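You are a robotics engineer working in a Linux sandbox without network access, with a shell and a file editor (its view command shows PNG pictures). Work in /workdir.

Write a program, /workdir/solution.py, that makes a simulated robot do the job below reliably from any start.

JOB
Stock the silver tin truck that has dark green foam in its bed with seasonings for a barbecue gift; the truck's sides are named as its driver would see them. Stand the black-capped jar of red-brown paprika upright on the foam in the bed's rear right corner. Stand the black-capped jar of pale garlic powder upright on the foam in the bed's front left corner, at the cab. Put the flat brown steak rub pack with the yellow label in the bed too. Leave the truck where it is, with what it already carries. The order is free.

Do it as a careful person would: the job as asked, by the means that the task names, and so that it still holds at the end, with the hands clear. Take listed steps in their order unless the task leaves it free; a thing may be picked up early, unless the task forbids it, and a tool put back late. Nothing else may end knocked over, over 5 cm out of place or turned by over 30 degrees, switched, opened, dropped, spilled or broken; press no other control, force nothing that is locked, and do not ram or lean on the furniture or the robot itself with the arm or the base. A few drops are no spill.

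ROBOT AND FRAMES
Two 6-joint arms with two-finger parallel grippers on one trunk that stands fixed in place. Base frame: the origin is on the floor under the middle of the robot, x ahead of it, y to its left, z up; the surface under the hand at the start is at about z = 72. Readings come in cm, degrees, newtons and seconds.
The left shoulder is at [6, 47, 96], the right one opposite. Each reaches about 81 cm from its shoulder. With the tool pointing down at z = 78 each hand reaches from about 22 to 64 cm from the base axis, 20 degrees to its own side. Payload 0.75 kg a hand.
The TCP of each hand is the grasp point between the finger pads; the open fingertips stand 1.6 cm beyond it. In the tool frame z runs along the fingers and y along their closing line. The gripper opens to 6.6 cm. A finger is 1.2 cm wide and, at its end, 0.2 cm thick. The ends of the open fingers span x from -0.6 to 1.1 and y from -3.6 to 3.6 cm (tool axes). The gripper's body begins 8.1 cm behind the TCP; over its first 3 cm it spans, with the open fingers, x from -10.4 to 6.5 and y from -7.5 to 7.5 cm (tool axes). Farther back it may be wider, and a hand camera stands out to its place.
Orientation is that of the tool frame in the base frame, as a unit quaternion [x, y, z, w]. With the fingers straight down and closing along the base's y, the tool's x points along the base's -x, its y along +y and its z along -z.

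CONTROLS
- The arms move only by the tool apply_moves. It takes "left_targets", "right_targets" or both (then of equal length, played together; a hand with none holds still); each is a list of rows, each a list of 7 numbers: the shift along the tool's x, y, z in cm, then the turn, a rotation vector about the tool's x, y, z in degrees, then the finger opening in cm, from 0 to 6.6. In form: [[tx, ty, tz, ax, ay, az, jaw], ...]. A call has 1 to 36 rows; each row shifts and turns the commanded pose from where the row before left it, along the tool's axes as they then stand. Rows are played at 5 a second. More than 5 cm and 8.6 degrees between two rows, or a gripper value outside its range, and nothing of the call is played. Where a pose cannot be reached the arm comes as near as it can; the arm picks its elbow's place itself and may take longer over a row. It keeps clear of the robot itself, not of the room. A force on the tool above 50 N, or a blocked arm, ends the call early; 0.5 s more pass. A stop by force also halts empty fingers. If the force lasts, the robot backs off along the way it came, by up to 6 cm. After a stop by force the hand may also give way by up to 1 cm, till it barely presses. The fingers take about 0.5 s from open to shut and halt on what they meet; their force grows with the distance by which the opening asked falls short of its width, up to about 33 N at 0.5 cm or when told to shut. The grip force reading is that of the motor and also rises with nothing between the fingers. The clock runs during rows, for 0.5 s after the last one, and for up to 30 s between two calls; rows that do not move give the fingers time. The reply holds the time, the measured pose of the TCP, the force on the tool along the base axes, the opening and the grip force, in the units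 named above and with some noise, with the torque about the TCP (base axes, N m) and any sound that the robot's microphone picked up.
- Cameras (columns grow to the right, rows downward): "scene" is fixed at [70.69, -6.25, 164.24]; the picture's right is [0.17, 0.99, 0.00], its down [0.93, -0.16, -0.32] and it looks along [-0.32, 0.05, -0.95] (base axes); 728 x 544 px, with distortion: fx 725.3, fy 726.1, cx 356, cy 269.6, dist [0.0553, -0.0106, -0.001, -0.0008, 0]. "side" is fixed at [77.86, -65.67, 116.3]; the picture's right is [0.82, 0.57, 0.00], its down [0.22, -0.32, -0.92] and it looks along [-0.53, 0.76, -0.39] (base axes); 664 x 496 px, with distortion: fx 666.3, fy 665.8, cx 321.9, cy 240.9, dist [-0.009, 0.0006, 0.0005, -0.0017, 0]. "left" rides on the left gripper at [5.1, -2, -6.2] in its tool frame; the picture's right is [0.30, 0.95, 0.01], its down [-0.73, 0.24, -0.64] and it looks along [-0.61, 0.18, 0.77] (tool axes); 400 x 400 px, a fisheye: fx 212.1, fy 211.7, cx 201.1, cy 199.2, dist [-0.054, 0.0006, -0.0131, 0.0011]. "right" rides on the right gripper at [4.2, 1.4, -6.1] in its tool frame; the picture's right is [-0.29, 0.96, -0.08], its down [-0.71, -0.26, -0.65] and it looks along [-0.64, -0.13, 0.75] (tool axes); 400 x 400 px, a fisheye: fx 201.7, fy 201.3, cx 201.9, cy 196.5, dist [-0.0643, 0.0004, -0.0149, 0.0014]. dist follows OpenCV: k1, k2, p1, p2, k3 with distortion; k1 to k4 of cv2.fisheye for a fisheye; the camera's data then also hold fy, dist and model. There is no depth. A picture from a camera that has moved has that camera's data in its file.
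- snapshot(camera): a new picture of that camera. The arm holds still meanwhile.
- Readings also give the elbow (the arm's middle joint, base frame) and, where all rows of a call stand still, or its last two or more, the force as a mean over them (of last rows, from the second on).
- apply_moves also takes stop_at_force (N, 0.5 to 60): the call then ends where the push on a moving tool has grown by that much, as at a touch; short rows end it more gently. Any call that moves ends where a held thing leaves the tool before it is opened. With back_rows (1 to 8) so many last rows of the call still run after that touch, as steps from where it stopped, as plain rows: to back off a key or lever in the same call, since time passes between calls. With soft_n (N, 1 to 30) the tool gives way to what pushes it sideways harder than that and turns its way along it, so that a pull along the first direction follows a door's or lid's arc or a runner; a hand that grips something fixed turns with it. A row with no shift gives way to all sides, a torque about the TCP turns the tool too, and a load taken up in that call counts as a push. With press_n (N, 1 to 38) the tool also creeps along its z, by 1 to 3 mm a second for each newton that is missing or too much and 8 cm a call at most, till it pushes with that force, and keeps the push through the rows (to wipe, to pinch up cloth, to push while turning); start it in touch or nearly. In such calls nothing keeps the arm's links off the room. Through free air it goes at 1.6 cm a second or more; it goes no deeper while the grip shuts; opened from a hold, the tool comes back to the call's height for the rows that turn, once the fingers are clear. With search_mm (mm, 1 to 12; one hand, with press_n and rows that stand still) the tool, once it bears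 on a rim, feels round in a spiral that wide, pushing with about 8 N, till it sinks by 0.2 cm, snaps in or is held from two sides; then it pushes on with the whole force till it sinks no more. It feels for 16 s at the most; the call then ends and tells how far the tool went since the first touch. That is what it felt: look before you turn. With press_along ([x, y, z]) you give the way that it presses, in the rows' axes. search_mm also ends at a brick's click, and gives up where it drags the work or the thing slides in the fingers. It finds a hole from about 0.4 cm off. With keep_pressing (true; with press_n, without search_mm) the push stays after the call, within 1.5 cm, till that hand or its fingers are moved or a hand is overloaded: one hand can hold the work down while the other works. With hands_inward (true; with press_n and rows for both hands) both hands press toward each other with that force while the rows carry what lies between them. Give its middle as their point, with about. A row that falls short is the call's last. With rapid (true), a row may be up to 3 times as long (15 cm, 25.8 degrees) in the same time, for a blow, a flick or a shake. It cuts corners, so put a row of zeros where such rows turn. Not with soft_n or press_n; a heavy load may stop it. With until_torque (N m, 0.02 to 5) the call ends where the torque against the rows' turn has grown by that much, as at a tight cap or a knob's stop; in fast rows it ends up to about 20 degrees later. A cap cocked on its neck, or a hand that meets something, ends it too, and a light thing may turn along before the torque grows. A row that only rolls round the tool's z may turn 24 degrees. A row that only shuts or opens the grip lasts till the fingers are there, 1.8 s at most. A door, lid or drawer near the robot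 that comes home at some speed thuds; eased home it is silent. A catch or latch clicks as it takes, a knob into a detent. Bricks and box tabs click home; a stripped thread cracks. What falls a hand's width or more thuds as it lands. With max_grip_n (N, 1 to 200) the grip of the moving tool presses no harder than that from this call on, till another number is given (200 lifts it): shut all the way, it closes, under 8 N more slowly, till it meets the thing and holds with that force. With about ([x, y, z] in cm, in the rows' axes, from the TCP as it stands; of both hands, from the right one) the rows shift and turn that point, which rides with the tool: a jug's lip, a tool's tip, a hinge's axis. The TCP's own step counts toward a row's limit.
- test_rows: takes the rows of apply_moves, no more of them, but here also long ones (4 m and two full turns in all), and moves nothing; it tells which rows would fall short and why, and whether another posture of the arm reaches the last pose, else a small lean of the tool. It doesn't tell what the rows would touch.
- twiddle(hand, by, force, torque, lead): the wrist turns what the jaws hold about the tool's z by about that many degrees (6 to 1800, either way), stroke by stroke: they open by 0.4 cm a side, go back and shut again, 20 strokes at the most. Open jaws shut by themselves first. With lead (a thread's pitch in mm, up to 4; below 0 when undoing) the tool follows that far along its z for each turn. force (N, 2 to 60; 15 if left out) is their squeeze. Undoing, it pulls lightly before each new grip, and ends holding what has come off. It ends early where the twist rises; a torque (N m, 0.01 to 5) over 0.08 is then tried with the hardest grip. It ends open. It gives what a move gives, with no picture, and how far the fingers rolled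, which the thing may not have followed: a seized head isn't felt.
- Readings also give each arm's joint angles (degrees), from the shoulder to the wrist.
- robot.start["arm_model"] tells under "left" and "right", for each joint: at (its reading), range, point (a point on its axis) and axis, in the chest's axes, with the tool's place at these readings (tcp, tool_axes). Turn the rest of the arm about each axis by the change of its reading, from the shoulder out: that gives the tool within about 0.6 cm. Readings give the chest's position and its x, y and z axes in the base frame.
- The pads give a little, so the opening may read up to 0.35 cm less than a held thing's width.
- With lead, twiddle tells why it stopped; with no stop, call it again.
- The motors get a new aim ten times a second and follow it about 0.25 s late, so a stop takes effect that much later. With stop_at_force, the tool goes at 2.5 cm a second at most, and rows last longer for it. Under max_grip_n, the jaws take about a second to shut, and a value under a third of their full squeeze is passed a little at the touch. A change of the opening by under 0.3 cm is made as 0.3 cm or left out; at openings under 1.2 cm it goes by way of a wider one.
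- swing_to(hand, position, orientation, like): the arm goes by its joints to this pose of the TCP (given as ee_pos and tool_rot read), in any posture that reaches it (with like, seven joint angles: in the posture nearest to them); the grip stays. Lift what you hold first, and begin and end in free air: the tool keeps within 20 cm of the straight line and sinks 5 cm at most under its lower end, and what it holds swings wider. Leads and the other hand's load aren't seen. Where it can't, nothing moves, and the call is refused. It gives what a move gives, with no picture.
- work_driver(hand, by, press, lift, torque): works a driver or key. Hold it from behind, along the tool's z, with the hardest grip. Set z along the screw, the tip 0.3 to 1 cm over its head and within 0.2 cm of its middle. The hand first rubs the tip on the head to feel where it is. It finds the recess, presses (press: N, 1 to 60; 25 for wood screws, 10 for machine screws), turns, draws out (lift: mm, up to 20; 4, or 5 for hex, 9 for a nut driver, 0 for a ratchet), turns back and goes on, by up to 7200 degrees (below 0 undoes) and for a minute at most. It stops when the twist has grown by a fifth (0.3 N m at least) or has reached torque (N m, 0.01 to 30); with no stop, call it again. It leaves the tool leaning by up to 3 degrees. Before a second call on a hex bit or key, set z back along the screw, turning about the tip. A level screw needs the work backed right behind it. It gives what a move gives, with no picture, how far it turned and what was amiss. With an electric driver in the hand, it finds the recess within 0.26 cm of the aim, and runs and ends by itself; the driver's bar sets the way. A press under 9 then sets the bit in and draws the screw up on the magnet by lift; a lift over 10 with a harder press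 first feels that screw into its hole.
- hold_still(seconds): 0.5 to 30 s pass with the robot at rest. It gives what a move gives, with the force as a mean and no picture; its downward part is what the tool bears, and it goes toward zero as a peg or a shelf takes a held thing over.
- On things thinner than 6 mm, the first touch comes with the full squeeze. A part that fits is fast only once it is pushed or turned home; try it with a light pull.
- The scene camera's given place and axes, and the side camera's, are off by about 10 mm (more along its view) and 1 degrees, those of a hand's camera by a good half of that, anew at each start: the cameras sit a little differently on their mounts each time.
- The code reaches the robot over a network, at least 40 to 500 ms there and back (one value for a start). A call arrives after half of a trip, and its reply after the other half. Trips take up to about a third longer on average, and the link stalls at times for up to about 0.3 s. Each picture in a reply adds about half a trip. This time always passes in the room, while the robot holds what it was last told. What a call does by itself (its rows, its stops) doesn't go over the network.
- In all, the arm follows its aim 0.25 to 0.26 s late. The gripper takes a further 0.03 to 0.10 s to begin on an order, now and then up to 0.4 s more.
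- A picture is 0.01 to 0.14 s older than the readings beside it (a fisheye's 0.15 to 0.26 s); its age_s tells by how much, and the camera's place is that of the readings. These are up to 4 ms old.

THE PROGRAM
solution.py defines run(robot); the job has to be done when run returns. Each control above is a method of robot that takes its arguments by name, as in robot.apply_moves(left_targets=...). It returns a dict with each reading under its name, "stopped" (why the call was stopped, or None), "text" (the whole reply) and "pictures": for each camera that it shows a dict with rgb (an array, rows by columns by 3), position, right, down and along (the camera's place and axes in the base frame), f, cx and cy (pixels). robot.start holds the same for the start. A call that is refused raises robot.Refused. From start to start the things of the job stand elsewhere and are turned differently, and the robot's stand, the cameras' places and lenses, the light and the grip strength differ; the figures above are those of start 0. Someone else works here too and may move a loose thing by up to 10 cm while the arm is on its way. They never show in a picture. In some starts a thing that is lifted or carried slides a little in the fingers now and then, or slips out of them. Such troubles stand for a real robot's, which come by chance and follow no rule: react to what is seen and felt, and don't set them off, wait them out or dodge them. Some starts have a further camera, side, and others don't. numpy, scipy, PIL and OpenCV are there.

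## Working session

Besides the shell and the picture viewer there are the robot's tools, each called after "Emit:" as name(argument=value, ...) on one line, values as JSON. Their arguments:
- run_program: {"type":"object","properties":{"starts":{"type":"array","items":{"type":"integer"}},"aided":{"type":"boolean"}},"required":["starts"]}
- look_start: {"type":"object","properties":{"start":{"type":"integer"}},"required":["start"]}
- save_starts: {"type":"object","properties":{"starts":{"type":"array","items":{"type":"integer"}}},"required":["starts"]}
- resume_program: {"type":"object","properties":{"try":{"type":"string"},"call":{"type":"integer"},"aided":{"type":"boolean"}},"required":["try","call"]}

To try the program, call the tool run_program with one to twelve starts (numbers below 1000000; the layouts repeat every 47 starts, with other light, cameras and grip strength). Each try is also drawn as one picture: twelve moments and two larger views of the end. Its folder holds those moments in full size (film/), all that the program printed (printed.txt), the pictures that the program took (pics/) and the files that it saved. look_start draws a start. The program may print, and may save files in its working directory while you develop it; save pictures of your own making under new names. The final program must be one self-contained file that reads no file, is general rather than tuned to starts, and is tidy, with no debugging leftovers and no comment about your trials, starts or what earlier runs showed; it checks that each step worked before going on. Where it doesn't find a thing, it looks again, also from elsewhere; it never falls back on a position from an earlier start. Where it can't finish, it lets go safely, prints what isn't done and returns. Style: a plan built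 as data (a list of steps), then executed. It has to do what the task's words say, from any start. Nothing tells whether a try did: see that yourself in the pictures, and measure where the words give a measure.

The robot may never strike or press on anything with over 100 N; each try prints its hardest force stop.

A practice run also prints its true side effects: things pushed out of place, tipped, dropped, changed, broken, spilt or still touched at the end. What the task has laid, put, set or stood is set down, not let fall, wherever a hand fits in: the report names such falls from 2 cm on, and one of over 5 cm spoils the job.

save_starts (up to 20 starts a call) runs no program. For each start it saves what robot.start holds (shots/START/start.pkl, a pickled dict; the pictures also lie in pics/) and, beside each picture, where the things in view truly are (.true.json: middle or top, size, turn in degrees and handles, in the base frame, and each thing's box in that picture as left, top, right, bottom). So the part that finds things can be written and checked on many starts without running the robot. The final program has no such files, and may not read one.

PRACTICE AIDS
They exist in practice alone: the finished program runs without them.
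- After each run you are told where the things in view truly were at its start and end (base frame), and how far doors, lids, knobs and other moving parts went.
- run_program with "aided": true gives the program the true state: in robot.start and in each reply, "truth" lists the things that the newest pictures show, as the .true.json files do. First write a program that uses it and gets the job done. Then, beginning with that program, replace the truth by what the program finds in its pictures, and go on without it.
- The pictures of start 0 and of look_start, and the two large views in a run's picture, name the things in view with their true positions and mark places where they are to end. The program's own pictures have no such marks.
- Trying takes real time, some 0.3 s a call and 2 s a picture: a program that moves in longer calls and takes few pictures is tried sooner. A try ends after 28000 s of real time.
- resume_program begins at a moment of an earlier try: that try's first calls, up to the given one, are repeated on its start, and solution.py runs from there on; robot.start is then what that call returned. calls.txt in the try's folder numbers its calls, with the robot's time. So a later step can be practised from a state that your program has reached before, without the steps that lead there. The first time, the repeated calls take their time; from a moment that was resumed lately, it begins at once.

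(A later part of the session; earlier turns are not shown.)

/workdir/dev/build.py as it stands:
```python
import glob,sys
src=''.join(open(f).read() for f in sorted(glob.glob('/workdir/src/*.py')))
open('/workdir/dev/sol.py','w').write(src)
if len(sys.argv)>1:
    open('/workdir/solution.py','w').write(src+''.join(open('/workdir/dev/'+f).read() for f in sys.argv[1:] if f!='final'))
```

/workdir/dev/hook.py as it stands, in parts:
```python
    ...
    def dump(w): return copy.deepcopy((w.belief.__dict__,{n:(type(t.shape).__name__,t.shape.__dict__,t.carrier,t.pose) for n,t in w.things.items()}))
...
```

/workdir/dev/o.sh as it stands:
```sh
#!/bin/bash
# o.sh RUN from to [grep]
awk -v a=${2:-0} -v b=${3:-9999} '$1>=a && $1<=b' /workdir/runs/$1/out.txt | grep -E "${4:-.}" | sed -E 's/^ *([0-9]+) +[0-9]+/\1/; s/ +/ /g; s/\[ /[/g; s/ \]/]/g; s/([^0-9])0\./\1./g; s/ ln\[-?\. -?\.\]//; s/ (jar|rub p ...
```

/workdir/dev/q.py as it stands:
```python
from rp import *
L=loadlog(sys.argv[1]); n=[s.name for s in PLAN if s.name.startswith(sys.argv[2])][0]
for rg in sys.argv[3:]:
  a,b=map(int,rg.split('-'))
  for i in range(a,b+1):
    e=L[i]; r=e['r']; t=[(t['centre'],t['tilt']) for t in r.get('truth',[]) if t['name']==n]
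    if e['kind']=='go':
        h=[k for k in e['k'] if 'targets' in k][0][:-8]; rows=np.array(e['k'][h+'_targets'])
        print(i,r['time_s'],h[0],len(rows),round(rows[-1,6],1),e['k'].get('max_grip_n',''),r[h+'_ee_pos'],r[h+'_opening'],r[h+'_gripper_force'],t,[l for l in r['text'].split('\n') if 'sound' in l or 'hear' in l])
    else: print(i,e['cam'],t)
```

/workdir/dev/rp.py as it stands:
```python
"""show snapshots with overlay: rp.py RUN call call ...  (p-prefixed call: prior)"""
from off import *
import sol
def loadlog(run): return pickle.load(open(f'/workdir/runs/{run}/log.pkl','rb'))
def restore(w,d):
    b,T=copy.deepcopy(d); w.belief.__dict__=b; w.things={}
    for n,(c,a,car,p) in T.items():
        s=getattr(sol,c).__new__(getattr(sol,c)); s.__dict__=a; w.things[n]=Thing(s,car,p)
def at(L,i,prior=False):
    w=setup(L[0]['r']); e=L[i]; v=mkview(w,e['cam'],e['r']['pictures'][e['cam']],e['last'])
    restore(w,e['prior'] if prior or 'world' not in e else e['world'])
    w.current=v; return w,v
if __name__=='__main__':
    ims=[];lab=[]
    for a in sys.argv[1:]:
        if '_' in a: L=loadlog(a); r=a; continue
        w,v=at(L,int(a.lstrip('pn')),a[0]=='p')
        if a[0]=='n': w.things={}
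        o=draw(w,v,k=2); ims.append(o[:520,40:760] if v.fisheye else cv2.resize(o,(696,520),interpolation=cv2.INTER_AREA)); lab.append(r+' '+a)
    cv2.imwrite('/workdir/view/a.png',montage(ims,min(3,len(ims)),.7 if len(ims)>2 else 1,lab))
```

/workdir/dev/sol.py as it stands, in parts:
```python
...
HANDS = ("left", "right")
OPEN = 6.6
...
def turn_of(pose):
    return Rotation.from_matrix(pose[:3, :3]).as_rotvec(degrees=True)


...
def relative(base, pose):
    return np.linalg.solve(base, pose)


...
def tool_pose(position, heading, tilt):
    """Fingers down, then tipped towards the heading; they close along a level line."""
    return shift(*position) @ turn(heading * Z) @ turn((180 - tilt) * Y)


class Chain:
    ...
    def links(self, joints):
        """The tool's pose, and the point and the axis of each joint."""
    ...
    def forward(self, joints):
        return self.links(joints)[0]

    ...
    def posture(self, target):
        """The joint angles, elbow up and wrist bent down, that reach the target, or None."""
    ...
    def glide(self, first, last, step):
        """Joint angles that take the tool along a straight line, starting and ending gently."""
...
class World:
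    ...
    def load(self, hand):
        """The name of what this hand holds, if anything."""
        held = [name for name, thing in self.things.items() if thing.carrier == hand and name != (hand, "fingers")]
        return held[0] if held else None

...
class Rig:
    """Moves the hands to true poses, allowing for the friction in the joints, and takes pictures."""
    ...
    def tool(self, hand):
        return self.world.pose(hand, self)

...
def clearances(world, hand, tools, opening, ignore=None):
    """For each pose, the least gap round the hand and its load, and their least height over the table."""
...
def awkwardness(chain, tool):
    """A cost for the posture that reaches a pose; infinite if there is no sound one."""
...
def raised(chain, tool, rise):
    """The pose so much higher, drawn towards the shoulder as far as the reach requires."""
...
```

Emit:
run_program(starts=[11,3,7,13,24,26], aided=true)

```text
start 11: the program ran to its end; ended at 524 s after 211 calls; force stops 0; side effects: none; picture: runs/020_start11/film.png
truly, at the start (base frame, cm): paprika jar middle [45.8, -23.6, 77.2], turned 12.0 degrees; truck bed's rear right corner top [48.5, 15.6, 77.0], turned -71.0 degrees; garlic jar middle [36.9, 25.6, 77.2], turned -80.0 degrees; truck bed's front left corner top [56.9, 6.9, 76.8], turned -71.0 degrees; steak rub pack middle [39.8, -13.6, 77.2], turned 114.0 degrees; gift truck bed top [52.5, 11.5, 77.3], turned -71.0 degrees; jar cap middle [36.9, 25.6, 81.1], turned -80.0 degrees; jar cap middle [45.8, -23.6, 81.2], turned 12.0 degrees; gift truck rear right wheel middle [44.8, 13.5, 75.2], turned to 0.0 degrees (shut 0.0, open 360.0); lemon candy bar middle [55.1, 15.2, 79.8], turned 31.0 degrees; cocoa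 candy bar middle [55.6, 13.5, 79.8], turned 31.0 degrees; floral foam block middle [52.5, 11.5, 75.8], turned -71.0 degrees; paper shred tuft middle [54.7, 18.0, 77.8]; paper shred tuft middle [58.6, 10.4, 79.4]; gift truck rear left wheel middle [57.3, 17.8, 75.2], turned to 0.0 degrees (shut 0.0, open 360.0); tin gift truck middle [54.2, 6.5, 79.0], turned -71.0 degrees
truly, at the end (base frame, cm): paprika jar middle [48.7, 15.2, 81.5], turned 86.0 degrees; truck bed's rear right corner top [48.7, 15.4, 77.0], turned -71.0 degrees; garlic jar middle [57.1, 6.7, 81.2], turned -68.0 degrees; truck bed's front left corner top [57.0, 6.7, 76.8], turned -71.0 degrees; steak rub pack middle [51.2, 8.0, 81.8], turned 168.0 degrees; gift truck bed top [52.6, 11.3, 77.3], turned -71.0 degrees; mint candy bar middle [50.0, -32.5, 73.3], turned -93.0 degrees; wooden heart middle [55.1, -40.7, 73.0], turned -69.0 degrees; wooden heart middle [61.0, -44.2, 73.0], turned -93.0 degrees; jar cap middle [48.6, 15.2, 85.4], turned 86.0 degrees; hot glue stick middle [70.2, -55.7, 81.0], turned 56.0 degrees; hot glue gun middle [68.0, -56.8, 77.8], turned 29.0 degrees; glue gun trigger middle [68.1, -56.8, 76.2], turned to -0.0 degrees (shut 0.0, open 26.0); paper shred tuft middle [57.3, -23.5, 73.7]; glue gun board middle [64.7, -58.8, 72.9], turned -89.0 degrees; hot glue stick middle [72.0, -37.1, 78.2], turned 149.0 degrees
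truly, parts that move: gift truck rear right wheel turns from 0 (shut) to 360 (open) degrees: 0 at the start, 0 to 6.5 on the way, 5.6 at the end; gift truck rear left wheel turns from 0 (shut) to 360 (open) degrees: 0 at the start, 0 to 9.4 on the way, 5.6 at the end; glue gun trigger turns from 0 (shut) to 26 (open) degrees: -0 at the start, -0 to -0 on the way, -0 at the end; gift truck front left wheel turns from 0 (shut) to 360 (open) degrees: 0 at the start, 0 to 9.4 on the way, 5.6 at the end; gift truck front right wheel turns from 0 (shut) to 360 (open) degrees: 0 at the start, 0 to 5.6 on the way, 5.6 at the end

start 3: the program ran to its end; ended at 466 s after 194 calls; force stops 0; side effects: none; picture: runs/020_start3/film.png
truly, at the start (base frame, cm): paprika jar middle [46.2, -22.9, 76.6], turned -74.0 degrees; truck bed's rear right corner top [45.4, 9.2, 76.5], turned -88.0 degrees; garlic jar middle [39.1, 19.1, 76.7], turned -137.0 degrees; truck bed's front left corner top [51.0, -1.7, 76.3], turned -88.0 degrees; steak rub pack middle [34.7, -17.1, 76.6], turned 21.0 degrees; gift truck bed top [48.1, 4.0, 76.8], turned -88.0 degrees; jar cap middle [39.1, 19.1, 80.7], turned -137.0 degrees; gift truck rear right wheel middle [41.2, 8.2, 74.7], turned to 0.0 degrees (shut 0.0, open 360.0); lemon candy bar middle [51.6, 6.9, 79.3], turned 25.0 degrees; cocoa candy bar middle [51.7, 5.1, 79.3], turned 25.0 degrees; floral foam block middle [48.1, 4.0, 75.3], turned -88.0 degrees; jar cap middle [46.2, -22.9, 80.5], turned -74.0 degrees; paper shred tuft middle [52.1, 9.8, 77.3]; paper shred tuft middle [53.6, 1.2, 78.9]; gift truck front right wheel middle [42.0, -11.1, 74.7], turned to 0.0 degrees (shut 0.0, open 360.0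); gift truck rear left wheel middle [54.6, 8.7, 74.7], turned to 0.0 degrees (shut 0.0, open 360.0)
truly, at the end (base frame, cm): paprika jar middle [45.5, 9.1, 80.9], turned -111.0 degrees; truck bed's rear right corner top [45.4, 8.9, 76.5], turned -88.0 degrees; garlic jar middle [51.0, -2.0, 80.8], turned -122.0 degrees; truck bed's front left corner top [51.0, -2.0, 76.3], turned -88.0 degrees; steak rub pack middle [44.8, 1.1, 81.2], turned 36.0 degrees; gift truck bed top [48.1, 3.8, 76.8], turned -88.0 degrees; box lid middle [55.8, 59.5, 81.3], turned -72.0 degrees; wooden heart middle [46.3, -47.5, 72.5], turned -74.0 degrees; mint candy bar middle [50.4, -38.6, 72.8], turned -86.0 degrees; hot glue stick middle [62.8, -45.3, 77.7], turned 144.0 degrees; gift box middle [55.8, 59.5, 76.7], turned -72.0 degrees; hot glue stick middle [63.2, -47.6, 77.7], turned -126.0 degrees; wooden heart middle [56.6, -54.1, 72.5], turned -148.0 degrees; hot glue stick middle [65.2, -44.9, 77.7], turned 54.0 degrees; hot glue stick middle [65.6, -47.2, 77.7], turned -36.0 degrees; paper shred tuft middle [53.7, -30.1, 73.1]
truly, parts that move: gift truck rear right wheel turns from 0 (shut) to 360 (open) degrees: 0 at the start, 0 to 5.7 on the way, 5.7 at the end; gift truck front right wheel turns from 0 (shut) to 360 (open) degrees: 0 at the start, 0 to 5.7 on the way, 5.7 at the end; gift truck rear left wheel turns from 0 (shut) to 360 (open) degrees: 0 at the start, 0 to 5.7 on the way, 5.7 at the end; gift truck front left wheel turns from 0 (shut) to 360 (open) degrees: 0 at the start, 0 to 5.6 on the way, 5.6 at the end

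start 7: the program ran to its end; ended at 819 s after 341 calls; force stops 0; side effects: none; picture: runs/020_start7/film.png
truly, at the start (base frame, cm): paprika jar middle [38.3, -16.7, 77.2], turned 154.0 degrees; truck bed's rear right corner top [41.2, 12.4, 76.7], turned -84.0 degrees; garlic jar middle [28.5, 35.5, 76.9], turned 56.0 degrees; truck bed's front left corner top [47.4, 1.9, 76.5], turned -84.0 degrees; steak rub pack middle [29.0, -18.0, 76.6], turned 174.0 degrees; gift truck bed top [44.2, 7.4, 77.0], turned -84.0 degrees; lemon candy bar middle [47.5, 10.5, 79.5], turned 12.0 degrees; cocoa candy bar middle [47.7, 8.7, 79.5], turned 12.0 degrees; paper shred tuft middle [47.8, 13.4, 77.4]; gift truck rear right wheel middle [37.1, 11.1, 74.8], turned to 0.0 degrees (shut 0.0, open 360.0); jar cap middle [28.5, 35.5, 80.8], turned 56.0 degrees; jar cap middle [38.3, -16.7, 81.4], turned 154.0 degrees; paper shred tuft middle [49.9, 5.0, 79.1]; floral foam block middle [44.2, 7.4, 75.5], turned -84.0 degrees; gift truck rear left wheel middle [50.4, 12.5, 74.8], turned to 0.0 degrees (shut 0.0, open 360.0); gift truck front right wheel middle [39.1, -8.0, 74.8], turned to 0.0 degrees (shut 0.0, open 360.0)
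truly, at the end (base frame, cm): paprika jar middle [41.3, 12.1, 81.4], turned 111.0 degrees; truck bed's rear right corner top [41.3, 11.7, 76.7], turned -84.0 degrees; garlic jar middle [47.6, 1.2, 81.0], turned -81.0 degrees; truck bed's front left corner top [47.5, 1.2, 76.5], turned -84.0 degrees; steak rub pack middle [42.4, 4.3, 81.2], turned -143.0 degrees; gift truck bed top [44.3, 6.7, 76.9], turned -84.0 degrees; wooden heart middle [46.9, -47.1, 72.7], turned -48.0 degrees; stick-on gift bow middle [47.3, 54.8, 73.4], turned -42.0 degrees; mint candy bar middle [50.9, -36.9, 73.0], turned -44.0 degrees; glue gun switch middle [65.5, -56.2, 81.8], slid to 0.0 (shut 0.0, open 0.9); gift box middle [40.1, 66.7, 76.8], turned -32.0 degrees; wooden heart middle [57.6, -46.5, 72.7], turned -95.0 degrees; foil heart bag middle [58.4, 44.2, 73.5], turned -4.0 degrees; hot glue stick middle [65.2, -41.6, 77.8], turned 178.0 degrees; hot glue stick middle [66.9, -55.3, 80.7], turned 60.0 degrees; hot glue stick middle [66.9, -43.3, 77.8], turned -92.0 degrees
truly, parts that move: gift truck rear right wheel turns from 0 (shut) to 360 (open) degrees: 0 at the start, 0 to 16.9 on the way, 16.9 at the end; gift truck rear left wheel turns from 0 (shut) to 360 (open) degrees: 0 at the start, 0 to 16.9 on the way, 16.9 at the end; gift truck front right wheel turns from 0 (shut) to 360 (open) degrees: 0 at the start, 0 to 16.9 on the way, 16.9 at the end; glue gun switch slides from 0 (shut) to 9 (open) mm: 0 at the start, 0 to 0 on the way, 0 at the end; gift truck front left wheel turns from 0 (shut) to 360 (open) degrees: 0 at the start, 0 to 16.9 on the way, 16.9 at the end
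Setback: shifted.
Setback: the held thing left the tool.
Setback: shifted.

start 13: the program ran to its end; ended at 1009 s after 428 calls; force stops 0; side effects: none; picture: runs/020_start13/film.png
truly, at the start (base frame, cm): paprika jar middle [42.2, -25.4, 75.5], turned 172.0 degrees; truck bed's rear right corner top [52.1, 13.3, 75.5], turned -109.0 degrees; garlic jar middle [38.4, 25.0, 75.7], turned 139.0 degrees; truck bed's front left corner top [53.4, 1.2, 75.4], turned -109.0 degrees; steak rub pack middle [26.1, -15.7, 75.7], turned -117.0 degrees; gift truck bed top [52.7, 7.6, 75.8], turned -109.0 degrees; jar cap middle [38.4, 25.0, 79.7], turned 139.0 degrees; gift truck rear right wheel middle [47.9, 13.8, 73.7], turned to -0.0 degrees (shut 0.0, open 360.0); jar cap middle [42.2, -25.4, 79.2], turned 172.0 degrees; lemon candy bar middle [57.0, 8.9, 78.3], turned -16.0 degrees; cocoa candy bar middle [56.4, 7.3, 78.3], turned -16.0 degrees; gift truck front right wheel middle [41.7, -4.2, 73.7], turned to -0.0 degrees (shut 0.0, open 360.0); floral foam block middle [52.7, 7.6, 74.4], turned -109.0 degrees; tin gift truck middle [51.0, 2.5, 77.6], turned -109.0 degrees; paper shred tuft middle [58.7, 11.4, 76.3]; paper shred tuft middle [56.8, 3.0, 78.0]
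truly, at the end (base frame, cm): paprika jar middle [52.2, 12.6, 79.8], turned -150.0 degrees; truck bed's rear right corner top [51.8, 12.6, 75.5], turned -108.0 degrees; garlic jar middle [53.2, 0.5, 79.8], turned -44.0 degrees; truck bed's front left corner top [53.1, 0.5, 75.3], turned -108.0 degrees; steak rub pack middle [49.3, 5.4, 80.2], turned 133.0 degrees; gift truck bed top [52.3, 6.8, 75.8], turned -108.0 degrees; wooden heart middle [46.2, -48.3, 71.5], turned -34.0 degrees; mint candy bar middle [46.9, -34.8, 71.9], turned -116.0 degrees; glue gun switch middle [61.2, -59.8, 80.6], slid to 0.0 (shut 0.0, open 0.9); wooden heart middle [54.2, -47.2, 71.5], turned -91.0 degrees; hot glue stick middle [62.7, -43.6, 76.7], turned -150.0 degrees; hot glue stick middle [62.8, -59.1, 79.5], turned 52.0 degrees; hot glue stick middle [63.3, -41.4, 76.7], turned 121.0 degrees; hot glue stick middle [65.0, -44.2, 76.7], turned -59.0 degrees; hot glue gun middle [60.5, -60.2, 76.3], turned 26.0 degrees; hot glue stick middle [65.6, -42.0, 76.7], turned 30.0 degrees
truly, parts that move: gift truck rear right wheel turns from 0 (shut) to 360 (open) degrees: -0 at the start, -0 to 20.2 on the way, 19.9 at the end; gift truck front right wheel turns from 0 (shut) to 360 (open) degrees: -0 at the start, -0 to 21.1 on the way, 21.1 at the end; glue gun switch slides from 0 (shut) to 9 (open) mm: 0 at the start, 0 to 0 on the way, 0 at the end; gift truck rear left wheel turns from 0 (shut) to 360 (open) degrees: -0 at the start, -0 to 17.1 on the way, 16.8 at the end; gift truck front left wheel turns from 0 (shut) to 360 (open) degrees: -0 at the start, -0 to 17 on the way, 17 at the end
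Setback: the left arm was stopped (stopped in row 6 (left hand): the held thing left the tool; the commanded pose is now the measured one).
Setback: the left arm was stopped (stopped in row 9 (left hand): the held thing left the tool; the commanded pose is now the measured one).
Setback: the held thing left the tool.

start 24: the program ran to its end; ended at 1304 s after 446 calls; force stops 0; side effects: garlic jar tipped; picture: runs/020_start24/film.png
truly, at the start (base frame, cm): paprika jar middle [38.8, -17.7, 75.3], turned 148.0 degrees; truck bed's rear right corner top [44.3, 10.1, 75.0], turned -89.0 degrees; garlic jar middle [34.1, 32.3, 75.2], turned 21.0 degrees; truck bed's front left corner top [49.5, -0.4, 74.9], turned -89.0 degrees; steak rub pack middle [24.1, -17.9, 75.1], turned 88.0 degrees; gift truck bed top [46.8, 5.1, 75.3], turned -89.0 degrees; jar cap middle [38.8, -17.7, 79.3], turned 148.0 degrees; jar cap middle [34.1, 32.3, 79.0], turned 21.0 degrees; gift truck front right wheel middle [40.7, -9.3, 73.3], turned to 0.0 degrees (shut 0.0, open 360.0); tin gift truck middle [46.9, -0.1, 77.0], turned -89.0 degrees; lemon candy bar middle [50.2, 7.8, 77.8], turned -23.0 degrees; gift truck rear right wheel middle [40.2, 9.2, 73.3], turned to 0.0 degrees (shut 0.0, open 360.0); paper shred tuft middle [50.8, 10.5, 75.8]; cocoa candy bar middle [50.3, 6.1, 77.8], turned -13.0 degrees; gift truck front left wheel middle [53.6, -9.0, 73.3], turned to 0.0 degrees (shut 0.0, open 360.0); paper shred tuft middle [52.0, 2.3, 77.4]
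truly, at the end (base frame, cm): paprika jar middle [44.5, 10.0, 79.5], turned -145.0 degrees; truck bed's rear right corner top [44.3, 9.9, 75.0], turned -89.0 degrees; garlic jar middle [39.1, 25.8, 72.9], turned 39.0 degrees; truck bed's front left corner top [49.5, -0.7, 74.8], turned -89.0 degrees; steak rub pack middle [24.1, -17.9, 75.1], turned 88.0 degrees; gift truck bed top [46.8, 4.9, 75.3], turned -89.0 degrees; box lid middle [53.8, 59.9, 79.5], turned -98.0 degrees; wooden heart middle [43.9, -49.0, 71.2], turned -52.0 degrees; stick-on gift bow middle [49.0, 44.5, 71.9], turned -75.0 degrees; wooden heart middle [49.0, -43.5, 71.2], turned -53.0 degrees; hot glue stick middle [59.4, -42.1, 76.2], turned -133.0 degrees; hot glue stick middle [59.3, -39.9, 76.2], turned 137.0 degrees; mint candy bar middle [47.1, -34.3, 71.5], turned -40.0 degrees; gift box middle [53.8, 59.9, 75.2], turned -98.0 degrees; hot glue stick middle [61.7, -42.1, 76.2], turned -43.0 degrees; hot glue stick middle [61.6, -39.8, 76.2], turned 47.0 degrees
truly, parts that move: gift truck front right wheel turns from 0 (shut) to 360 (open) degrees: 0 at the start, 0 to 5.6 on the way, 5.6 at the end; gift truck rear right wheel turns from 0 (shut) to 360 (open) degrees: 0 at the start, 0 to 5.6 on the way, 5.6 at the end; gift truck front left wheel turns from 0 (shut) to 360 (open) degrees: 0 at the start, 0 to 5.6 on the way, 5.6 at the end; glue gun trigger turns from 0 (shut) to 26 (open) degrees: -0 at the start, -0 to -0 on the way, -0 at the end; glue gun switch slides from 0 (shut) to 8 (open) mm: 0 at the start, 0 to 0 on the way, 0 at the end; gift truck rear left wheel turns from 0 (shut) to 360 (open) degrees: 0 at the start, 0 to 5.6 on the way, 5.6 at the end
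Setback: the left arm was stopped (stopped in row 7 (left hand): the held thing left the tool; the commanded pose is now the measured one).
Setback: no hand can take the garlic jar.
Setback: no hand can take the garlic jar.
Setback: no hand can take the garlic jar.
Setback: no hand can take the garlic jar.
Setback: the held thing left the tool.
Setback: the paprika jar is no longer where it was.
Setback: the steak rub pack is no longer where it was.
Setback: something holds the left hand back.
Setback: something holds the left hand back.
Setback: something holds the left hand back.
Setback: something holds the left hand back.
Not done: the garlic jar is not in its place.
Not done: the steak rub pack is not in its place.

start 26: the program ran to its end; ended at 834 s after 324 calls; force stops 0; side effects: none; picture: runs/020_start26/film.png
truly, at the start (base frame, cm): paprika jar middle [44.0, -29.7, 77.3], turned -177.0 degrees; truck bed's rear right corner top [51.6, 1.1, 77.4], turned -96.0 degrees; garlic jar middle [47.5, 12.6, 77.6], turned -71.0 degrees; truck bed's front left corner top [55.5, -10.7, 77.2], turned -96.0 degrees; steak rub pack middle [38.0, -23.6, 77.7], turned -42.0 degrees; gift truck bed top [53.4, -4.5, 77.7], turned -96.0 degrees; jar cap middle [44.0, -29.7, 81.1], turned -177.0 degrees; gift truck front right wheel middle [45.0, -18.7, 75.5], turned to 0.0 degrees (shut 0.0, open 360.0); tin gift truck middle [52.8, -9.9, 79.5], turned -96.0 degrees; jar cap middle [47.5, 12.6, 81.6], turned -71.0 degrees; paper shred tuft middle [53.7, -37.2, 74.0]; paper shred tuft middle [56.8, -7.6, 78.3]; gift truck rear right wheel middle [47.2, 0.7, 75.5], turned to 0.0 degrees (shut 0.0, open 360.0); mint candy bar middle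 [47.5, -47.8, 73.7], turned -148.0 degrees; cocoa candy bar middle [57.2, -4.0, 80.2], turned -71.0 degrees; floral foam block middle [53.4, -4.5, 76.2], turned -96.0 degrees
truly, at the end (base frame, cm): paprika jar middle [51.8, 0.9, 81.7], turned -106.0 degrees; truck bed's rear right corner top [51.6, 0.9, 77.4], turned -97.0 degrees; garlic jar middle [55.4, -10.9, 81.7], turned -144.0 degrees; truck bed's front left corner top [55.4, -10.9, 77.2], turned -97.0 degrees; steak rub pack middle [50.9, -6.8, 82.3], turned 31.0 degrees; gift truck bed top [53.4, -4.7, 77.7], turned -96.0 degrees; mint candy bar middle [47.5, -47.8, 73.7], turned -148.0 degrees; paper shred tuft middle [53.7, -37.2, 74.0]; wooden heart middle [49.7, -59.6, 73.3], turned -89.0 degrees; cherry candy bar middle [58.4, -47.1, 73.7], turned -91.0 degrees; wooden heart middle [55.3, -54.7, 73.3], turned -137.0 degrees; hot glue stick middle [60.7, -59.4, 78.6], turned 142.0 degrees; hot glue stick middle [60.9, -61.8, 78.6], turned -129.0 degrees; hot glue stick middle [63.1, -59.2, 78.6], turned 51.0 degrees; hot glue stick middle [63.4, -61.5, 78.6], turned -38.0 degrees; glue stick glass middle [62.0, -60.5, 75.9], turned -59.0 degrees
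truly, parts that move: gift truck front right wheel turns from 0 (shut) to 360 (open) degrees: 0 at the start, -5.9 to 5.5 on the way, 5.5 at the end; gift truck rear right wheel turns from 0 (shut) to 360 (open) degrees: 0 at the start, -5.6 to 5.6 on the way, 5.6 at the end; gift truck rear left wheel turns from 0 (shut) to 360 (open) degrees: 0 at the start, -5.9 to 5.6 on the way, 5.6 at the end; gift truck front left wheel turns from 0 (shut) to 360 (open) degrees: 0 at the start, -5.6 to 0 on the way, -5.6 at the end
Setback: shifted.
Setback: shifted.
```

```bash
cd /workdir/dev; W=150 ./o.sh 020_start24 0 999 'FAULT|faults|!!|> |pat|find|insp|trk [gps]' | head -90
```

```text
0 faults gar:slide pap:mid ste:slide
0 > survey
7 find truck [.74 .75 .74 .73 .75] [-1.73]
48 > locate steak
48 find ste [2.17 . . .16 .39 .37 .37 .11 . .31 .42 .] est[22.27 -23.15 -4.42] ln0 err[-.33 -.06 -.07] tilt0 low-4.4
56 insp ste r 1.10 [1.1 1.09 1.09 1.09] est[22.38 -23.19 -4.42] ln0 err[-.22 -.09 -.07] tilt0 low-4.4 [-3. -7.]
56 > locate paprika
56 find pap [2.85 . . . . . . .13] est[22.72 -8.63 -4.4] ln0 err[.07 -.23 .05] tilt0 low-4.4
61 insp pap r 1.47 [1.47 1.47 1.46 1.49] est[22.63 -8.56 -4.41] ln0 err[-.03 -.16 .04] tilt0 low-4.4 [-2. 1.]
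61 > locate garlic
61 find gar [.34 .47 . . . . . .] est[15.74 -26.57 -4.42] ln0 err[43.15 -14.34 .03] tilt0 low-4.4
66 insp gar r .00 [. . . .] est[15.7 -26.62 -4.42] ln0 err[43.11 -14.4 .03] tilt0 low-4.4 [-3. -3.]
69 find gar [.33 .32 .29 . . . . .] est[-27.2 -14.88 -4.43] ln0 err[.21 -2.66 .02] tilt0 low-4.4
78 insp gar l 1.24 [1.24 1.23 1.23 1.24] est[-27.5 -12.48 -4.42] ln0 err[-.08 -.25 .03] tilt0 low-4.4 [-4. -3.]
78 > pick garlic
82 trk gar l .59 [.59 .59 .59] est[-27.53 -12.44 -4.42] ln0 err[-.11 -.22 .03] tilt0 low-4.4
84 trk gar l .62 [.62 .61 .62] est[-27.51 -12.47 -4.41] ln0 err[-.09 -.24 .04] tilt0 low-4.4
86 trk gar l .56 [.56 .58 .6] est[-27.42 -12.49 -4.4] ln0 err[-. -.26 .05] tilt0 low-4.4
91 pat gar .81 -> .97 [.1 -. .1] [-. -1. .] est[-27.32 -12.46 -2.41] ln1 err[-.02 -.19 .04] tilt1 low-2.5
91 > put_down left
91 FAULT slide garlic 6.02
95 !! the left arm was stopped (stopped in row 7 (left hand): the held thing left the tool; the commanded pose is now the measured one)
96 > release left
96 > let_go left
99 > locate garlic
112 find gar [. . . . 1.17 .34 . .] est[-23.9 -9.62 -2.67] ln90 err[.37 .38 -.27] tilt90 low-4.6
117 insp gar l .84 [.84 .83 .85 .82] est[-24.01 -9.94 -2.79] ln90 err[.26 .06 -.39] tilt90 low-4.6 [-4. -4.]
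117 !! no hand can take the garlic
117 > locate garlic
129 find gar [.13 . . . .17 1.72 .22 .] est[-24.26 -9.63 -2.85] ln90 err[.04 .34 -.45] tilt90 low-4.6
134 insp gar l .70 [.68 .7 .69 .7] est[-24.03 -9.99 -2.78] ln90 err[.24 .02 -.38] tilt90 low-4.6 [-4. -4.]
134 !! no hand can take the garlic
134 > locate garlic
146 find gar [. .12 . . .35 2.06 .2 .] est[-23.91 -9.67 -2.65] ln90 err[.36 .34 -.25] tilt90 low-4.6
151 insp gar l .84 [.84 .82 .84 .82] est[-23.98 -10.01 -2.75] ln90 err[.28 . -.35] tilt90 low-4.6 [-4. -4.]
151 !! no hand can take the garlic
151 > locate garlic
163 find gar [. .16 . . .31 1.15 .21 .] est[-24.51 -9.6 -2.74] ln90 err[-.21 .35 -.34] tilt90 low-4.6
168 insp gar l .75 [.75 .75 .74 .75] est[-24.01 -10.03 -2.74] ln90 err[.25 -.02 -.34] tilt90 low-4.6 [-4. -4.]
168 !! no hand can take the garlic
168 > pick paprika
174 trk pap r .75 [.75 .75 .75] est[22.56 -8.42 -4.39] ln0 err[-.1 -.03 .06] tilt0 low-4.4
176 trk pap r .77 [.77 .78 .8] est[22.5 -8.42 -4.39] ln0 err[-.15 -.02 .06] tilt0 low-4.4
178 trk pap r .73 [.73 .73 .72] est[22.53 -8.43 -4.38] ln0 err[-.12 -.03 .07] tilt0 low-4.4
183 pat pap .86 -> .96 [. .1 .1] [. -. .] est[22.6 -8.29 -2.42] ln1 err[-.13 -.02 .03] tilt1 low-2.5
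183 > put_down right
183 FAULT mid paprika 8.07
184 !! the held thing left the tool
185 > release right
185 > let_go right
188 > locate paprika
198 find pap [. .22 . . 2.56 2.6 . .] est[-23.99 -9.85 -2.48] ln90 err[-49.27 -5.69 -.08] tilt90 low-4.7
205 insp pap l .61 [.57 .61 .59 .61] est[-24.56 -10.06 -2.58] ln90 err[-49.73 -6.06 -.18] tilt90 low-4.7 [-2. .]
205 > pick paprika
209 trk pap l .62 [.62 .64 .64] est[-24.37 -10.13 -2.71] ln90 err[-49.62 -6.03 -.31] tilt90 low-4.7
211 trk pap l .66 [.66 .75 .71] est[-24.26 -10.25 -2.71] ln90 err[-49.54 -6.1 -.31] tilt90 low-4.7
213 trk pap l .00 [. . .] est[-24.26 -10.25 -2.71] ln90 err[-49.54 -6.1 -.31] tilt90 low-4.7
213 !! the paprika is no longer where it was
214 > release left
214 > let_go left
217 > locate paprika
229 find pap [.16 . . . .12 .62 .9 .25] est[25.94 -4.78 -2.46] ln90 err[-.05 .08 -.06] tilt90 low-4.7
236 insp pap r 1.00 [.99 1. .99 1.] est[26.11 -4.9 -2.61] ln90 err[-.06 .1 -.21] tilt90 low-4.7 [-2. .]
236 > pick paprika
240 trk pap r .74 [.74 .74 .75] est[26.1 -4.95 -2.59] ln90 err[-.06 .05 -.19] tilt90 low-4.7
242 trk pap r .76 [.76 .77 .76] est[26.1 -4.95 -2.57] ln90 err[-.05 .05 -.17] tilt90 low-4.7
244 trk pap r .62 [.62 .62 .62] est[26.09 -4.94 -2.56] ln90 err[-.05 .05 -.16] tilt90 low-4.7
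249 pat pap .89 -> .98 [-. -. .] [-. -. .] est[26.17 -5.06 -.65] ln89 err[-.03 .1 -.1] tilt89 low-2.8
249 > put_down right
253 pat pap .64 est[5.18 -15.86 2.88] ln1 err[-.02 .15 .03] tilt1 low2.8
254 pat pap 1.00 est[5.18 -15.86 2.88] ln1 err[-.02 .15 .03] tilt1 low2.8
256 pat pap .97 est[4.84 -15.8 -.85] ln0 err[-.08 .17 .1] tilt0 low-.9
258 pat pap .98 est[4.85 -15.89 -3.03] ln0 err[-.06 .19 .12] tilt0 low-3.1
261 pat pap .96 est[4.73 -15.73 -4.35] ln0 err[-.09 .24 .1] tilt0 low-4.4
261 > let_go right table
265 pat pap .69 -> .83 [. . -.] [-1. . .] est[4.72 -15.76 -4.37] ln1 err[-.14 .16 .08] tilt0 low-4.4
265 > pick paprika
271 trk pap l .60 [.6 .6 .61] est[4.77 -15.98 -4.37] ln0 err[-.06 .01 .08] tilt0 low-4.4
273 trk pap l .64 [.64 .64 .65] est[4.79 -16.01 -4.37] ln0 err[-.03 -.03 .08] tilt0 low-4.4
276 trk pap l .54 [.54 .6 .6] est[4.78 -16.07 -4.36] ln0 err[-.04 -.09 .09] tilt0 low-4.4
283 pat pap .85 -> .95 [-.1 -. -.] [-. -. -.] est[4.52 -16.15 -2.67] ln1 err[.05 -.1 .08] tilt1 low-2.8
283 > put_down left
286 pat pap .84 est[-5.16 -2.29 7.94] ln0 err[-.03 -.09 -.11] tilt1 low8.0
288 pat pap .97 est[-5.11 -2.35 3.21] ln0 err[.14 -.04 -.14] tilt1 low3.3
290 pat pap .98 est[-5.07 -2.46 1.42] ln0 err[.08 -.05 -.13] tilt1 low1.5
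293 pat pap .94 est[-4.78 -2.2 -.36] ln1 err[.29 .01 -.11] tilt1 low-.3
293 > let_go left truck
297 pat pap .55 -> .85 [. . -.] [-. 1. .] est[-5.06 -2.16 -.34] ln2 err[-.07 -.03 -.09] tilt2 low-.4
297 > pick steak
302 trk ste l .48 [.43 .55 .54] est[23.12 -22.94 -4.38] ln0 err[.72 .15 -.03] tilt0 low-4.4
```

```bash
cd /workdir/dev; W=140 ./o.sh 020_start13 0 260 'FAULT|faults|!!|> |pat|find|insp' | head -60
```

```text
0 faults gar:blind pap:blind ste:mid
0 > survey
7 find truck [.75 .76 .76 .76 .76] [.58]
50 > locate steak
50 find ste [1.95 .19 .64 . .26 .13 .64 .45 .9 .96 .41 .32] est[30.44 -17.59 -4.51] ln0 err[-.26 -.03 -.01] tilt0 low-4.5
58 insp ste r .98 [.98 .94 .96 .93] est[30.64 -17.03 -4.5] ln0 err[-.05 .53 .] tilt0 low-4.5 [-5. -3.]
58 > locate paprika
58 find pap [. 2.49 . . .16 . . .13] est[34.41 .78 -4.52] ln0 err[-.21 -.04 -.02] tilt0 low-4.5
62 insp pap r 1.35 [1.34 1.35 1.35 1.35] est[34.39 1.34 -4.51] ln0 err[-.23 .52 -.01] tilt0 low-4.5 [-7. -6.]
62 > locate garlic
62 find gar [4.58 . .83 . .29 . .24 .] est[-11.68 -19.02 -4.49] ln0 err[.11 .17 .06] tilt0 low-4.5
69 insp gar l .94 [.94 .94 .94 .95] est[-11.74 -19.27 -4.51] ln0 err[.06 -.08 .04] tilt0 low-4.5 [-1. -1.]
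69 > pick garlic
80 FAULT blind 1.19
80 > put_down left
81 !! the left arm was stopped (stopped in row 6 (left hand): the held thing left the tool; the commanded pose is now the measured one)
82 > release left
82 > let_go left
85 > locate garlic
97 find gar [. . . . 1.34 . . .] est[-6.87 -21.56 -2.61] ln90 err[.1 -.03 -.11] tilt90 low-4.7
104 insp gar l .84 [.84 .84 .84 .84] est[-6.79 -21.6 -2.69] ln90 err[.19 -.06 -.19] tilt90 low-4.7 [-1. -1.]
104 > pick garlic
118 > put_down left
122 pat gar .32 -> .55 [-.4 .1 -.] [. 1. -.] est[14.11 -17.82 3.48] ln1 err[.03 -.07 .03] tilt1 low3.4
123 pat gar 1.00 est[14.11 -17.82 3.48] ln1 err[.03 -.07 .03] tilt1 low3.4
125 pat gar .96 est[14.23 -17.47 -.97] ln0 err[-.01 -.06 .08] tilt1 low-1.1
127 pat gar .94 est[14.24 -17.42 -3.19] ln0 err[-. -.01 .06] tilt1 low-3.3
130 pat gar .93 est[14.43 -17.38 -4.41] ln1 err[.03 -.03 .04] tilt2 low-4.6
130 > let_go left table
134 pat gar .55 -> .67 [-. . -.] [1. 1. 1.] est[14.42 -17.43 -4.44] ln1 err[.03 -.01 .11] tilt0 low-4.5
134 > pick garlic
150 pat gar .45 -> .94 [.1 -. .1] [-2. -1. 2.] est[14.56 -17.43 -2.45] ln2 err[.04 .02 -.] tilt3 low-2.6
150 > put_down left
151 !! the left arm was stopped (stopped in row 9 (left hand): the held thing left the tool; the commanded pose is now the measured one)
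152 > release left
152 > let_go left
155 > locate garlic
165 find gar [. . . . 2.06 . . .29] est[23.4 -14.45 -2.63] ln90 err[-.02 -.06 -.13] tilt90 low-5.4
170 insp gar r 1.41 [1.41 1.41 1.4 1.42] est[23.58 -13.91 -2.63] ln90 err[.16 .46 -.13] tilt90 low-5.4 [-1. -1.]
170 > pick garlic
184 pat gar .78 -> .97 [. -.1 .] [-. -. .] est[23.54 -13.79 -.83] ln90 err[.03 .56 -.12] tilt89 low-3.6
184 > put_down right
189 pat gar .68 est[14.33 -17.5 3.54] ln0 err[.07 .21 -.01] tilt0 low3.5
190 pat gar .99 est[14.33 -17.5 3.54] ln0 err[.07 .21 -.01] tilt0 low3.5
193 pat gar .94 est[14.2 -17.52 -1.08] ln0 err[.04 .23 -.03] tilt0 low-1.1
195 pat gar .97 est[14.57 -17.65 -3.22] ln1 err[.13 .26 .03] tilt1 low-3.2
198 pat gar .95 est[14.09 -17.59 -4.54] ln0 err[.05 .24 .01] tilt0 low-4.5
198 > let_go right table
202 pat gar .82 est[14.09 -17.59 -4.54] ln0 err[.15 .27 .01] tilt0 low-4.5
202 > pick garlic
217 pat gar .43 -> .97 [-.1 -. .2] [-. -. -.] est[14.32 -17.79 -2.2] ln1 err[.08 -.05 -.05] tilt1 low-2.3
217 > put_down left
220 pat gar .91 est[3.6 -1.63 8.63] ln1 err[.01 -.06 -.02] tilt1 low8.6
222 pat gar .93 est[3.48 -1.27 3.26] ln0 err[-.1 -.08 .01] tilt0 low3.2
224 pat gar .97 est[3.94 -1.31 .66] ln0 err[-.05 -.16 .01] tilt0 low.7
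226 pat gar .96 est[5.59 .2 .66] ln0 err[-.01 -.15 .01] tilt0 low.6
228 pat gar .98 est[5.62 1.41 .58] ln0 err[-.09 -.13 .03] tilt0 low.5
230 pat gar .98 est[5.77 2.73 .5] ln0 err[-.04 -.09 .05] tilt1 low.4
232 pat gar .98 est[5.86 2.59 1.2] ln0 err[-.06 -.18 -.05] tilt0 low1.2
239 pat gar .91 est[6.05 2.59 -.45] ln0 err[.25 -.03 -.] tilt1 low-.5
```

```bash
cd /workdir/dev; W=170 ./o.sh 020_start24 297 372 'FAULT|faults|!!|> |pat|find|insp|trk|grip|settle' | head -60; python3 q.py 020_start24 steak 331-338
```

```text
297 pat pap .55 -> .85 [. . -.] [-. 1. .] est[-5.06 -2.16 -.34] ln2 err[-.07 -.03 -.09] tilt2 low-.4
297 grip ste ideal .04 right 25 6.18 1.16
297 grip ste 1.79 left 32 6.22 1.16
297 > pick steak
302 trk ste l .48 [.43 .55 .54] est[23.12 -22.94 -4.38] ln0 err[.72 .15 -.03] tilt0 low-4.4
302 !! the steak is no longer where it was
303 > release left
303 > let_go left
306 > locate steak
317 find ste [1.64 . .37 . . . . . .53 .59 .55 .77] est[21.98 -23. -4.4] ln0 err[-.42 .09 -.05] tilt0 low-4.4
324 insp ste r 1.21 [1.21 1.21 1.21 1.2] est[22.11 -23.07 -4.4] ln0 err[-.29 .03 -.05] tilt0 low-4.4 [-3. -8.]
324 grip ste ideal .04 right 25 6.18 1.16
324 grip ste 1.84 left 32 6.22 1.16
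324 > pick steak
330 trk ste l .54 [.54 .52 .52] est[22.42 -23.01 -4.38] ln0 err[.02 .09 -.03] tilt0 low-4.4
331 settle [-.5 1.4 -2.8]
332 trk ste l .54 [.54 .48 .48] est[22.47 -22.92 -4.37] ln0 err[.07 .18 -.02] tilt0 low-4.4
334 !! something holds the left hand back
335 > release left
335 > let_go left
338 > locate steak
349 find ste [1.67 . .38 . . . . . .59 .54 .34 .54] est[21.99 -22.98 -4.38] ln0 err[-.42 .11 -.03] tilt0 low-4.4
356 insp ste r 1.16 [1.16 1.15 1.16 1.16] est[22.14 -23.08 -4.39] ln0 err[-.26 .01 -.04] tilt0 low-4.4 [-3. -8.]
356 grip ste ideal .04 right 25 6.18 1.16
356 grip ste 1.98 left 32 6.22 1.16
356 > pick steak
362 trk ste l .54 [.54 .51 .5] est[22.4 -23.02 -4.37] ln0 err[-. .08 -.02] tilt0 low-4.4
364 settle [-.1 .2 -12.] [-1. 3.1 -5.4] [.6 1.2 -1.6]
365 trk ste l .48 [.48 .52 .51] est[22.47 -22.95 -4.37] ln0 err[.07 .15 -.02] tilt0 low-4.4
368 !! something holds the left hand back
369 > release left
369 > let_go left
372 > locate steak
331 971.0 l 5 3.8  [23.34, -19.26, 82.21] 3.76 0.0 [([24.1, -17.9, 75.1], 0)] []
332 left [([24.1, -17.9, 75.1], 0)]
333 974.4 l 8 3.8  [23.35, -19.22, 78.67] 3.76 0.2 [([24.1, -17.9, 75.1], 0)] []
334 975.6 l 3 3.8  [23.32, -19.36, 78.47] 3.76 0.2 [([24.1, -17.9, 75.1], 0)] []
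335 977.0 l 3 3.8  [23.32, -19.37, 78.47] 3.76 0.0 [([24.1, -17.9, 75.1], 0)] []
336 978.7 l 3 6.2  [23.38, -19.48, 78.53] 6.16 0.1 [([24.1, -17.9, 75.1], 0)] []
337 981.4 l 10 6.2  [23.33, -19.28, 82.65] 6.16 0.0 [([24.1, -17.9, 75.1], 0)] []
338 982.6 l 1 6.6  [23.32, -19.32, 82.9] 6.56 0.1 [([24.1, -17.9, 75.1], 0)] []
```

```bash
cd /workdir/dev; grep -h "grip ste" ../runs/*_start24/out.txt ../runs/*_start71/out.txt ../runs/*_start118/out.txt 2>/dev/null| head; python3 - <<'E'
import pickle
L=pickle.load(open('/workdir/runs/020_start24/log.pkl','rb'))
for i in (329,331,333,334,363,366,367,368):
    r=L[i]['r']; print(i,r.get('left_ee_pos'),r.get('left_joint angles'),r.get('left_contact_force'),r.get('left_elbow'),[l for l in r['text'].splitlines() if ':' not in l[:26] or 'short' in l or 'reach' in l])
E
python3 rp.py 020_start24 302 332 365
```

```text
156  425 grip ste ideal 0.05 right 25 6.14 1.16
156  425 grip ste  2.04 left 32 6.17 1.16
297  867 grip ste ideal 0.04 right 25 6.18 1.16
297  867 grip ste  1.79 left 32 6.22 1.16
324  946 grip ste ideal 0.04 right 25 6.18 1.16
324  946 grip ste  1.84 left 32 6.22 1.16
356 1044 grip ste ideal 0.04 right 25 6.18 1.16
356 1044 grip ste  1.98 left 32 6.22 1.16
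390 1144 grip ste ideal 0.04 right 25 6.17 1.16
390 1144 grip ste  2.24 left 32 6.21 1.16
329 [23.33, -18.74, 84.08] [73.0, 56.8, 0.0, 45.5, 10.5, 47.0, -29.7] [3.6, -7.5, 4.7] [14.3, 19.92, 107.4] ["left joints allow a turn about the tool's z of: [140.0, -200.0]"]
331 [23.34, -19.26, 82.21] [73.3, 59.2, 0.0, 44.7, 9.8, 44.5, -27.7] [-6.7, 27.4, 3.3] [14.3, 19.39, 106.19] ["left joints allow a turn about the tool's z of: [140.0, -200.0]"]
333 [23.35, -19.22, 78.67] [73.5, 62.4, 0.0, 45.3, 9.5, 40.8, -26.2] [2.0, -5.3, 4.4] [14.3, 18.91, 104.61] ["left hand out of reach, approached as far as the arm can: row 6 (row 6: the arm would meet the robot's body; short by 0.9 cm and 0.0 degrees)", "left joints allow a turn about the tool's z of: [0.0, -10.0]"]
334 [23.32, -19.36, 78.47] [73.6, 62.6, 0.0, 45.3, 9.3, 40.1, -26.0] [-4.0, 14.2, 5.9] [14.3, 18.79, 104.5] ["left hand out of reach, approached as far as the arm can: row 2 (row 2: the arm would meet the robot's body; short by 0.6 cm and 0.0 degrees)", "left joints allow a turn about the tool's z of: [0.0, -20.0]"]
363 [23.39, -19.43, 82.52] [73.5, 59.1, 0.0, 44.4, 9.1, 44.4, -26.8] [-7.3, 25.3, 3.5] [14.18, 19.41, 106.3] ["left joints allow a turn about the tool's z of: [140.0, -200.0]"]
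366 [23.25, -19.03, 78.55] [73.7, 61.9, 0.0, 46.5, 8.9, 40.0, -25.4] [1.3, -0.6, 5.3] [14.2, 18.88, 104.89] ["left hand out of reach, approached as far as the arm can: row 6 (row 6: the arm would meet the robot's body; short by 0.8 cm and 0.0 degrees)", "left joints allow a turn about the tool's z of: [0.0, -20.0]"]
367 [23.31, -19.27, 78.43] [73.7, 62.6, 0.0, 45.4, 8.8, 40.2, -25.3] [-8.2, 28.4, 7.3] [14.21, 18.81, 104.49] ["left hand out of reach, approached as far as the arm can: row 2 (row 2: the arm would meet the robot's body; short by 0.5 cm and 0.0 degrees)", "left joints allow a turn about the tool's z of: [0.0, -40.0]"]
368 [23.32, -19.29, 78.41] [73.7, 62.6, 0.0, 45.4, 8.8, 40.2, -25.3] [-7.8, 29.1, 7.6] [14.21, 18.81, 104.49] ["left hand out of reach, approached as far as the arm can: row 2 (row 2: the arm would meet the robot's body; short by 0.9 cm and 0.0 degrees)", "left joints allow a turn about the tool's z of: [0.0, -40.0]"]
```

View /workdir/dev/view/a.png

```text
The path /workdir/dev/view/a.png does not exist. Please provide a valid path.
```

```bash
cd /workdir/dev; cat > probe.py <<'E'

import pickle
def run(robot):
    rig=Rig(robot); w=rig.world; rng=np.random.default_rng(0); out=[]
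    while len(out)<700:
        h=HANDS[rng.integers(2)]; ch=rig.chains[h]
        T=tool_pose((rng.uniform(18,38),rng.uniform(-45,45),rng.uniform(72,92)),rng.uniform(-180,180),rng.uniform(-35,60))
        if awkwardness(ch,T)==np.inf: continue
        w.belief.mean[w.belief.slots['table']]=-40
        gap=clearances(w,h,[T],OPEN)[0][0]
        if not -1.5<gap<(5 if len(out)%4 else 20): continue
        a=rig.tool(h); up=raised(ch,T,max(0,100-T[2,3]))
        path=[a]+[ch.forward(j) for j in ch.glide(rig.joints[h],ch.posture(up),8)][3::4]+[up,T]
        rows=[[*relative(p,q)[:3,3].tolist(),*turn_of(relative(p,q)).tolist(),6.6] for p,q in zip(path,path[1:])]
        try: r=robot.test_rows(**{h+'_targets':rows})
        except robot.Refused as e: r=dict(text='REF '+str(e))
        out.append((h,T,gap,len(rows),{k:v for k,v in r.items() if k!='pictures'},ch.links(ch.posture(T))[1]))
    pickle.dump(out,open('probe.pkl','wb'))
E
python3 build.py probe.py
```

```text
(no output)
```

Emit:
run_program(starts=[24], aided=true)

```text
start 24: the program ran to its end; ended at 201 s after 700 calls; force stops 0; side effects: none; picture: runs/021_start24/film.png
truly, at the start (base frame, cm): paprika jar middle [38.8, -17.7, 75.3], turned 148.0 degrees; truck bed's rear right corner top [44.3, 10.1, 75.0], turned -89.0 degrees; garlic jar middle [34.1, 32.3, 75.2], turned 21.0 degrees; truck bed's front left corner top [49.5, -0.4, 74.9], turned -89.0 degrees; steak rub pack middle [24.1, -17.9, 75.1], turned 88.0 degrees; gift truck bed top [46.8, 5.1, 75.3], turned -89.0 degrees; jar cap middle [38.8, -17.7, 79.3], turned 148.0 degrees; jar cap middle [34.1, 32.3, 79.0], turned 21.0 degrees; gift truck front right wheel middle [40.7, -9.3, 73.3], turned to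 0.0 degrees (shut 0.0, open 360.0); tin gift truck middle [46.9, -0.1, 77.0], turned -89.0 degrees; lemon candy bar middle [50.2, 7.8, 77.8], turned -23.0 degrees; gift truck rear right wheel middle [40.2, 9.2, 73.3], turned to 0.0 degrees (shut 0.0, open 360.0); paper shred tuft middle [50.8, 10.5, 75.8]; cocoa candy bar middle [50.3, 6.1, 77.8], turned -13.0 degrees; gift truck front left wheel middle [53.6, -9.0, 73.3], turned to 0.0 degrees (shut 0.0, open 360.0); paper shred tuft middle [52.0, 2.3, 77.4]
truly, at the end (base frame, cm): paprika jar middle [38.8, -17.7, 75.3], turned 148.0 degrees; truck bed's rear right corner top [44.3, 10.1, 75.0], turned -89.0 degrees; garlic jar middle [34.1, 32.3, 75.2], turned 21.0 degrees; truck bed's front left corner top [49.5, -0.4, 74.9], turned -89.0 degrees; steak rub pack middle [24.1, -17.9, 75.1], turned 88.0 degrees; gift truck bed top [46.8, 5.1, 75.3], turned -89.0 degrees; jar cap middle [38.8, -17.7, 79.3], turned 148.0 degrees; jar cap middle [34.1, 32.3, 79.0], turned 21.0 degrees; gift truck front right wheel middle [40.7, -9.3, 73.3], turned to 0.0 degrees (shut 0.0, open 360.0); tin gift truck middle [46.9, -0.1, 77.0], turned -89.0 degrees; lemon candy bar middle [50.2, 7.8, 77.8], turned -23.0 degrees; gift truck rear right wheel middle [40.2, 9.2, 73.3], turned to 0.0 degrees (shut 0.0, open 360.0); paper shred tuft middle [50.8, 10.5, 75.8]; cocoa candy bar middle [50.3, 6.1, 77.8], turned -13.0 degrees; gift truck front left wheel middle [53.6, -9.0, 73.3], turned to 0.0 degrees (shut 0.0, open 360.0); paper shred tuft middle [52.0, 2.3, 77.4]
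truly, parts that move: gift truck front right wheel turns from 0 (shut) to 360 (open) degrees: 0 at the start, 0 to 0 on the way, 0 at the end; gift truck rear right wheel turns from 0 (shut) to 360 (open) degrees: 0 at the start, 0 to 0 on the way, 0 at the end; gift truck front left wheel turns from 0 (shut) to 360 (open) degrees: 0 at the start, 0 to 0 on the way, 0 at the end
```

```bash
cd /workdir/dev; python3 build.py final; python3 - <<'E'
import pickle,re,collections,numpy as np
o=pickle.load(open('/workdir/runs/021_start24/probe.pkl','rb'))
print(o[0][4].keys())
C=collections.Counter(re.sub(r'-?[\d.]+','#',x[4]['text']).replace('left','H').replace('right','H')[:230] for x in o)
for k,v in C.most_common(7): print(v,k)
g=np.array([x[2] for x in o]); bad=np.array([f"row {x[3]}: the arm would meet the robot" in x[4]['text'] for x in o])
for a in [-1.5,-1,-.5,0,.5,1,1.5,2,2.5,3,3.5,4,5,7,10]: m=(g>=a)&(g<a+(.5 if a<4 else 3)); print(a,m.sum(),bad[m].sum(),end=' | ')
E
```

```text
dict_keys(['stopped', 'text', 'every row is in reach', 'truth'])
596 every row is in reach
63 H hand would fall short: row # (row #: the arm would meet the robot's body; short by # cm and # degrees; no clear posture reaches the last pose from here; it does with the tool turned by [#, #, #] degrees about the base axes)
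33 H hand would fall short: row # (row #: the arm would meet the robot's body; short by # cm and # degrees; no clear posture reaches the last pose from here)
5 H hand would fall short: row # (row #: the arm would meet the robot's body; short by # cm and # degrees; another posture of the arm reaches the last pose)
1 H hand would fall short: row # (row #: the arm would meet the other arm; short by # cm and # degrees; another posture of the arm reaches the last pose)
1 H hand would fall short: row #, #, # (row #: the arm would meet the other arm; short by # cm and # degrees; another posture of the arm reaches the last pose)
1 H hand would fall short: row #, # (row #: the arm would meet the other arm; short by # cm and # degrees; another posture of the arm reaches the last pose)
-1.5 36 34 | -1 39 24 | -0.5 37 13 | 0 49 28 | 0.5 41 2 | 1 43 0 | 1.5 38 0 | 2 51 0 | 2.5 63 0 | 3 45 0 | 3.5 48 0 | 4 121 0 | 5 37 0 | 7 37 0 | 10 26 0 | 
```

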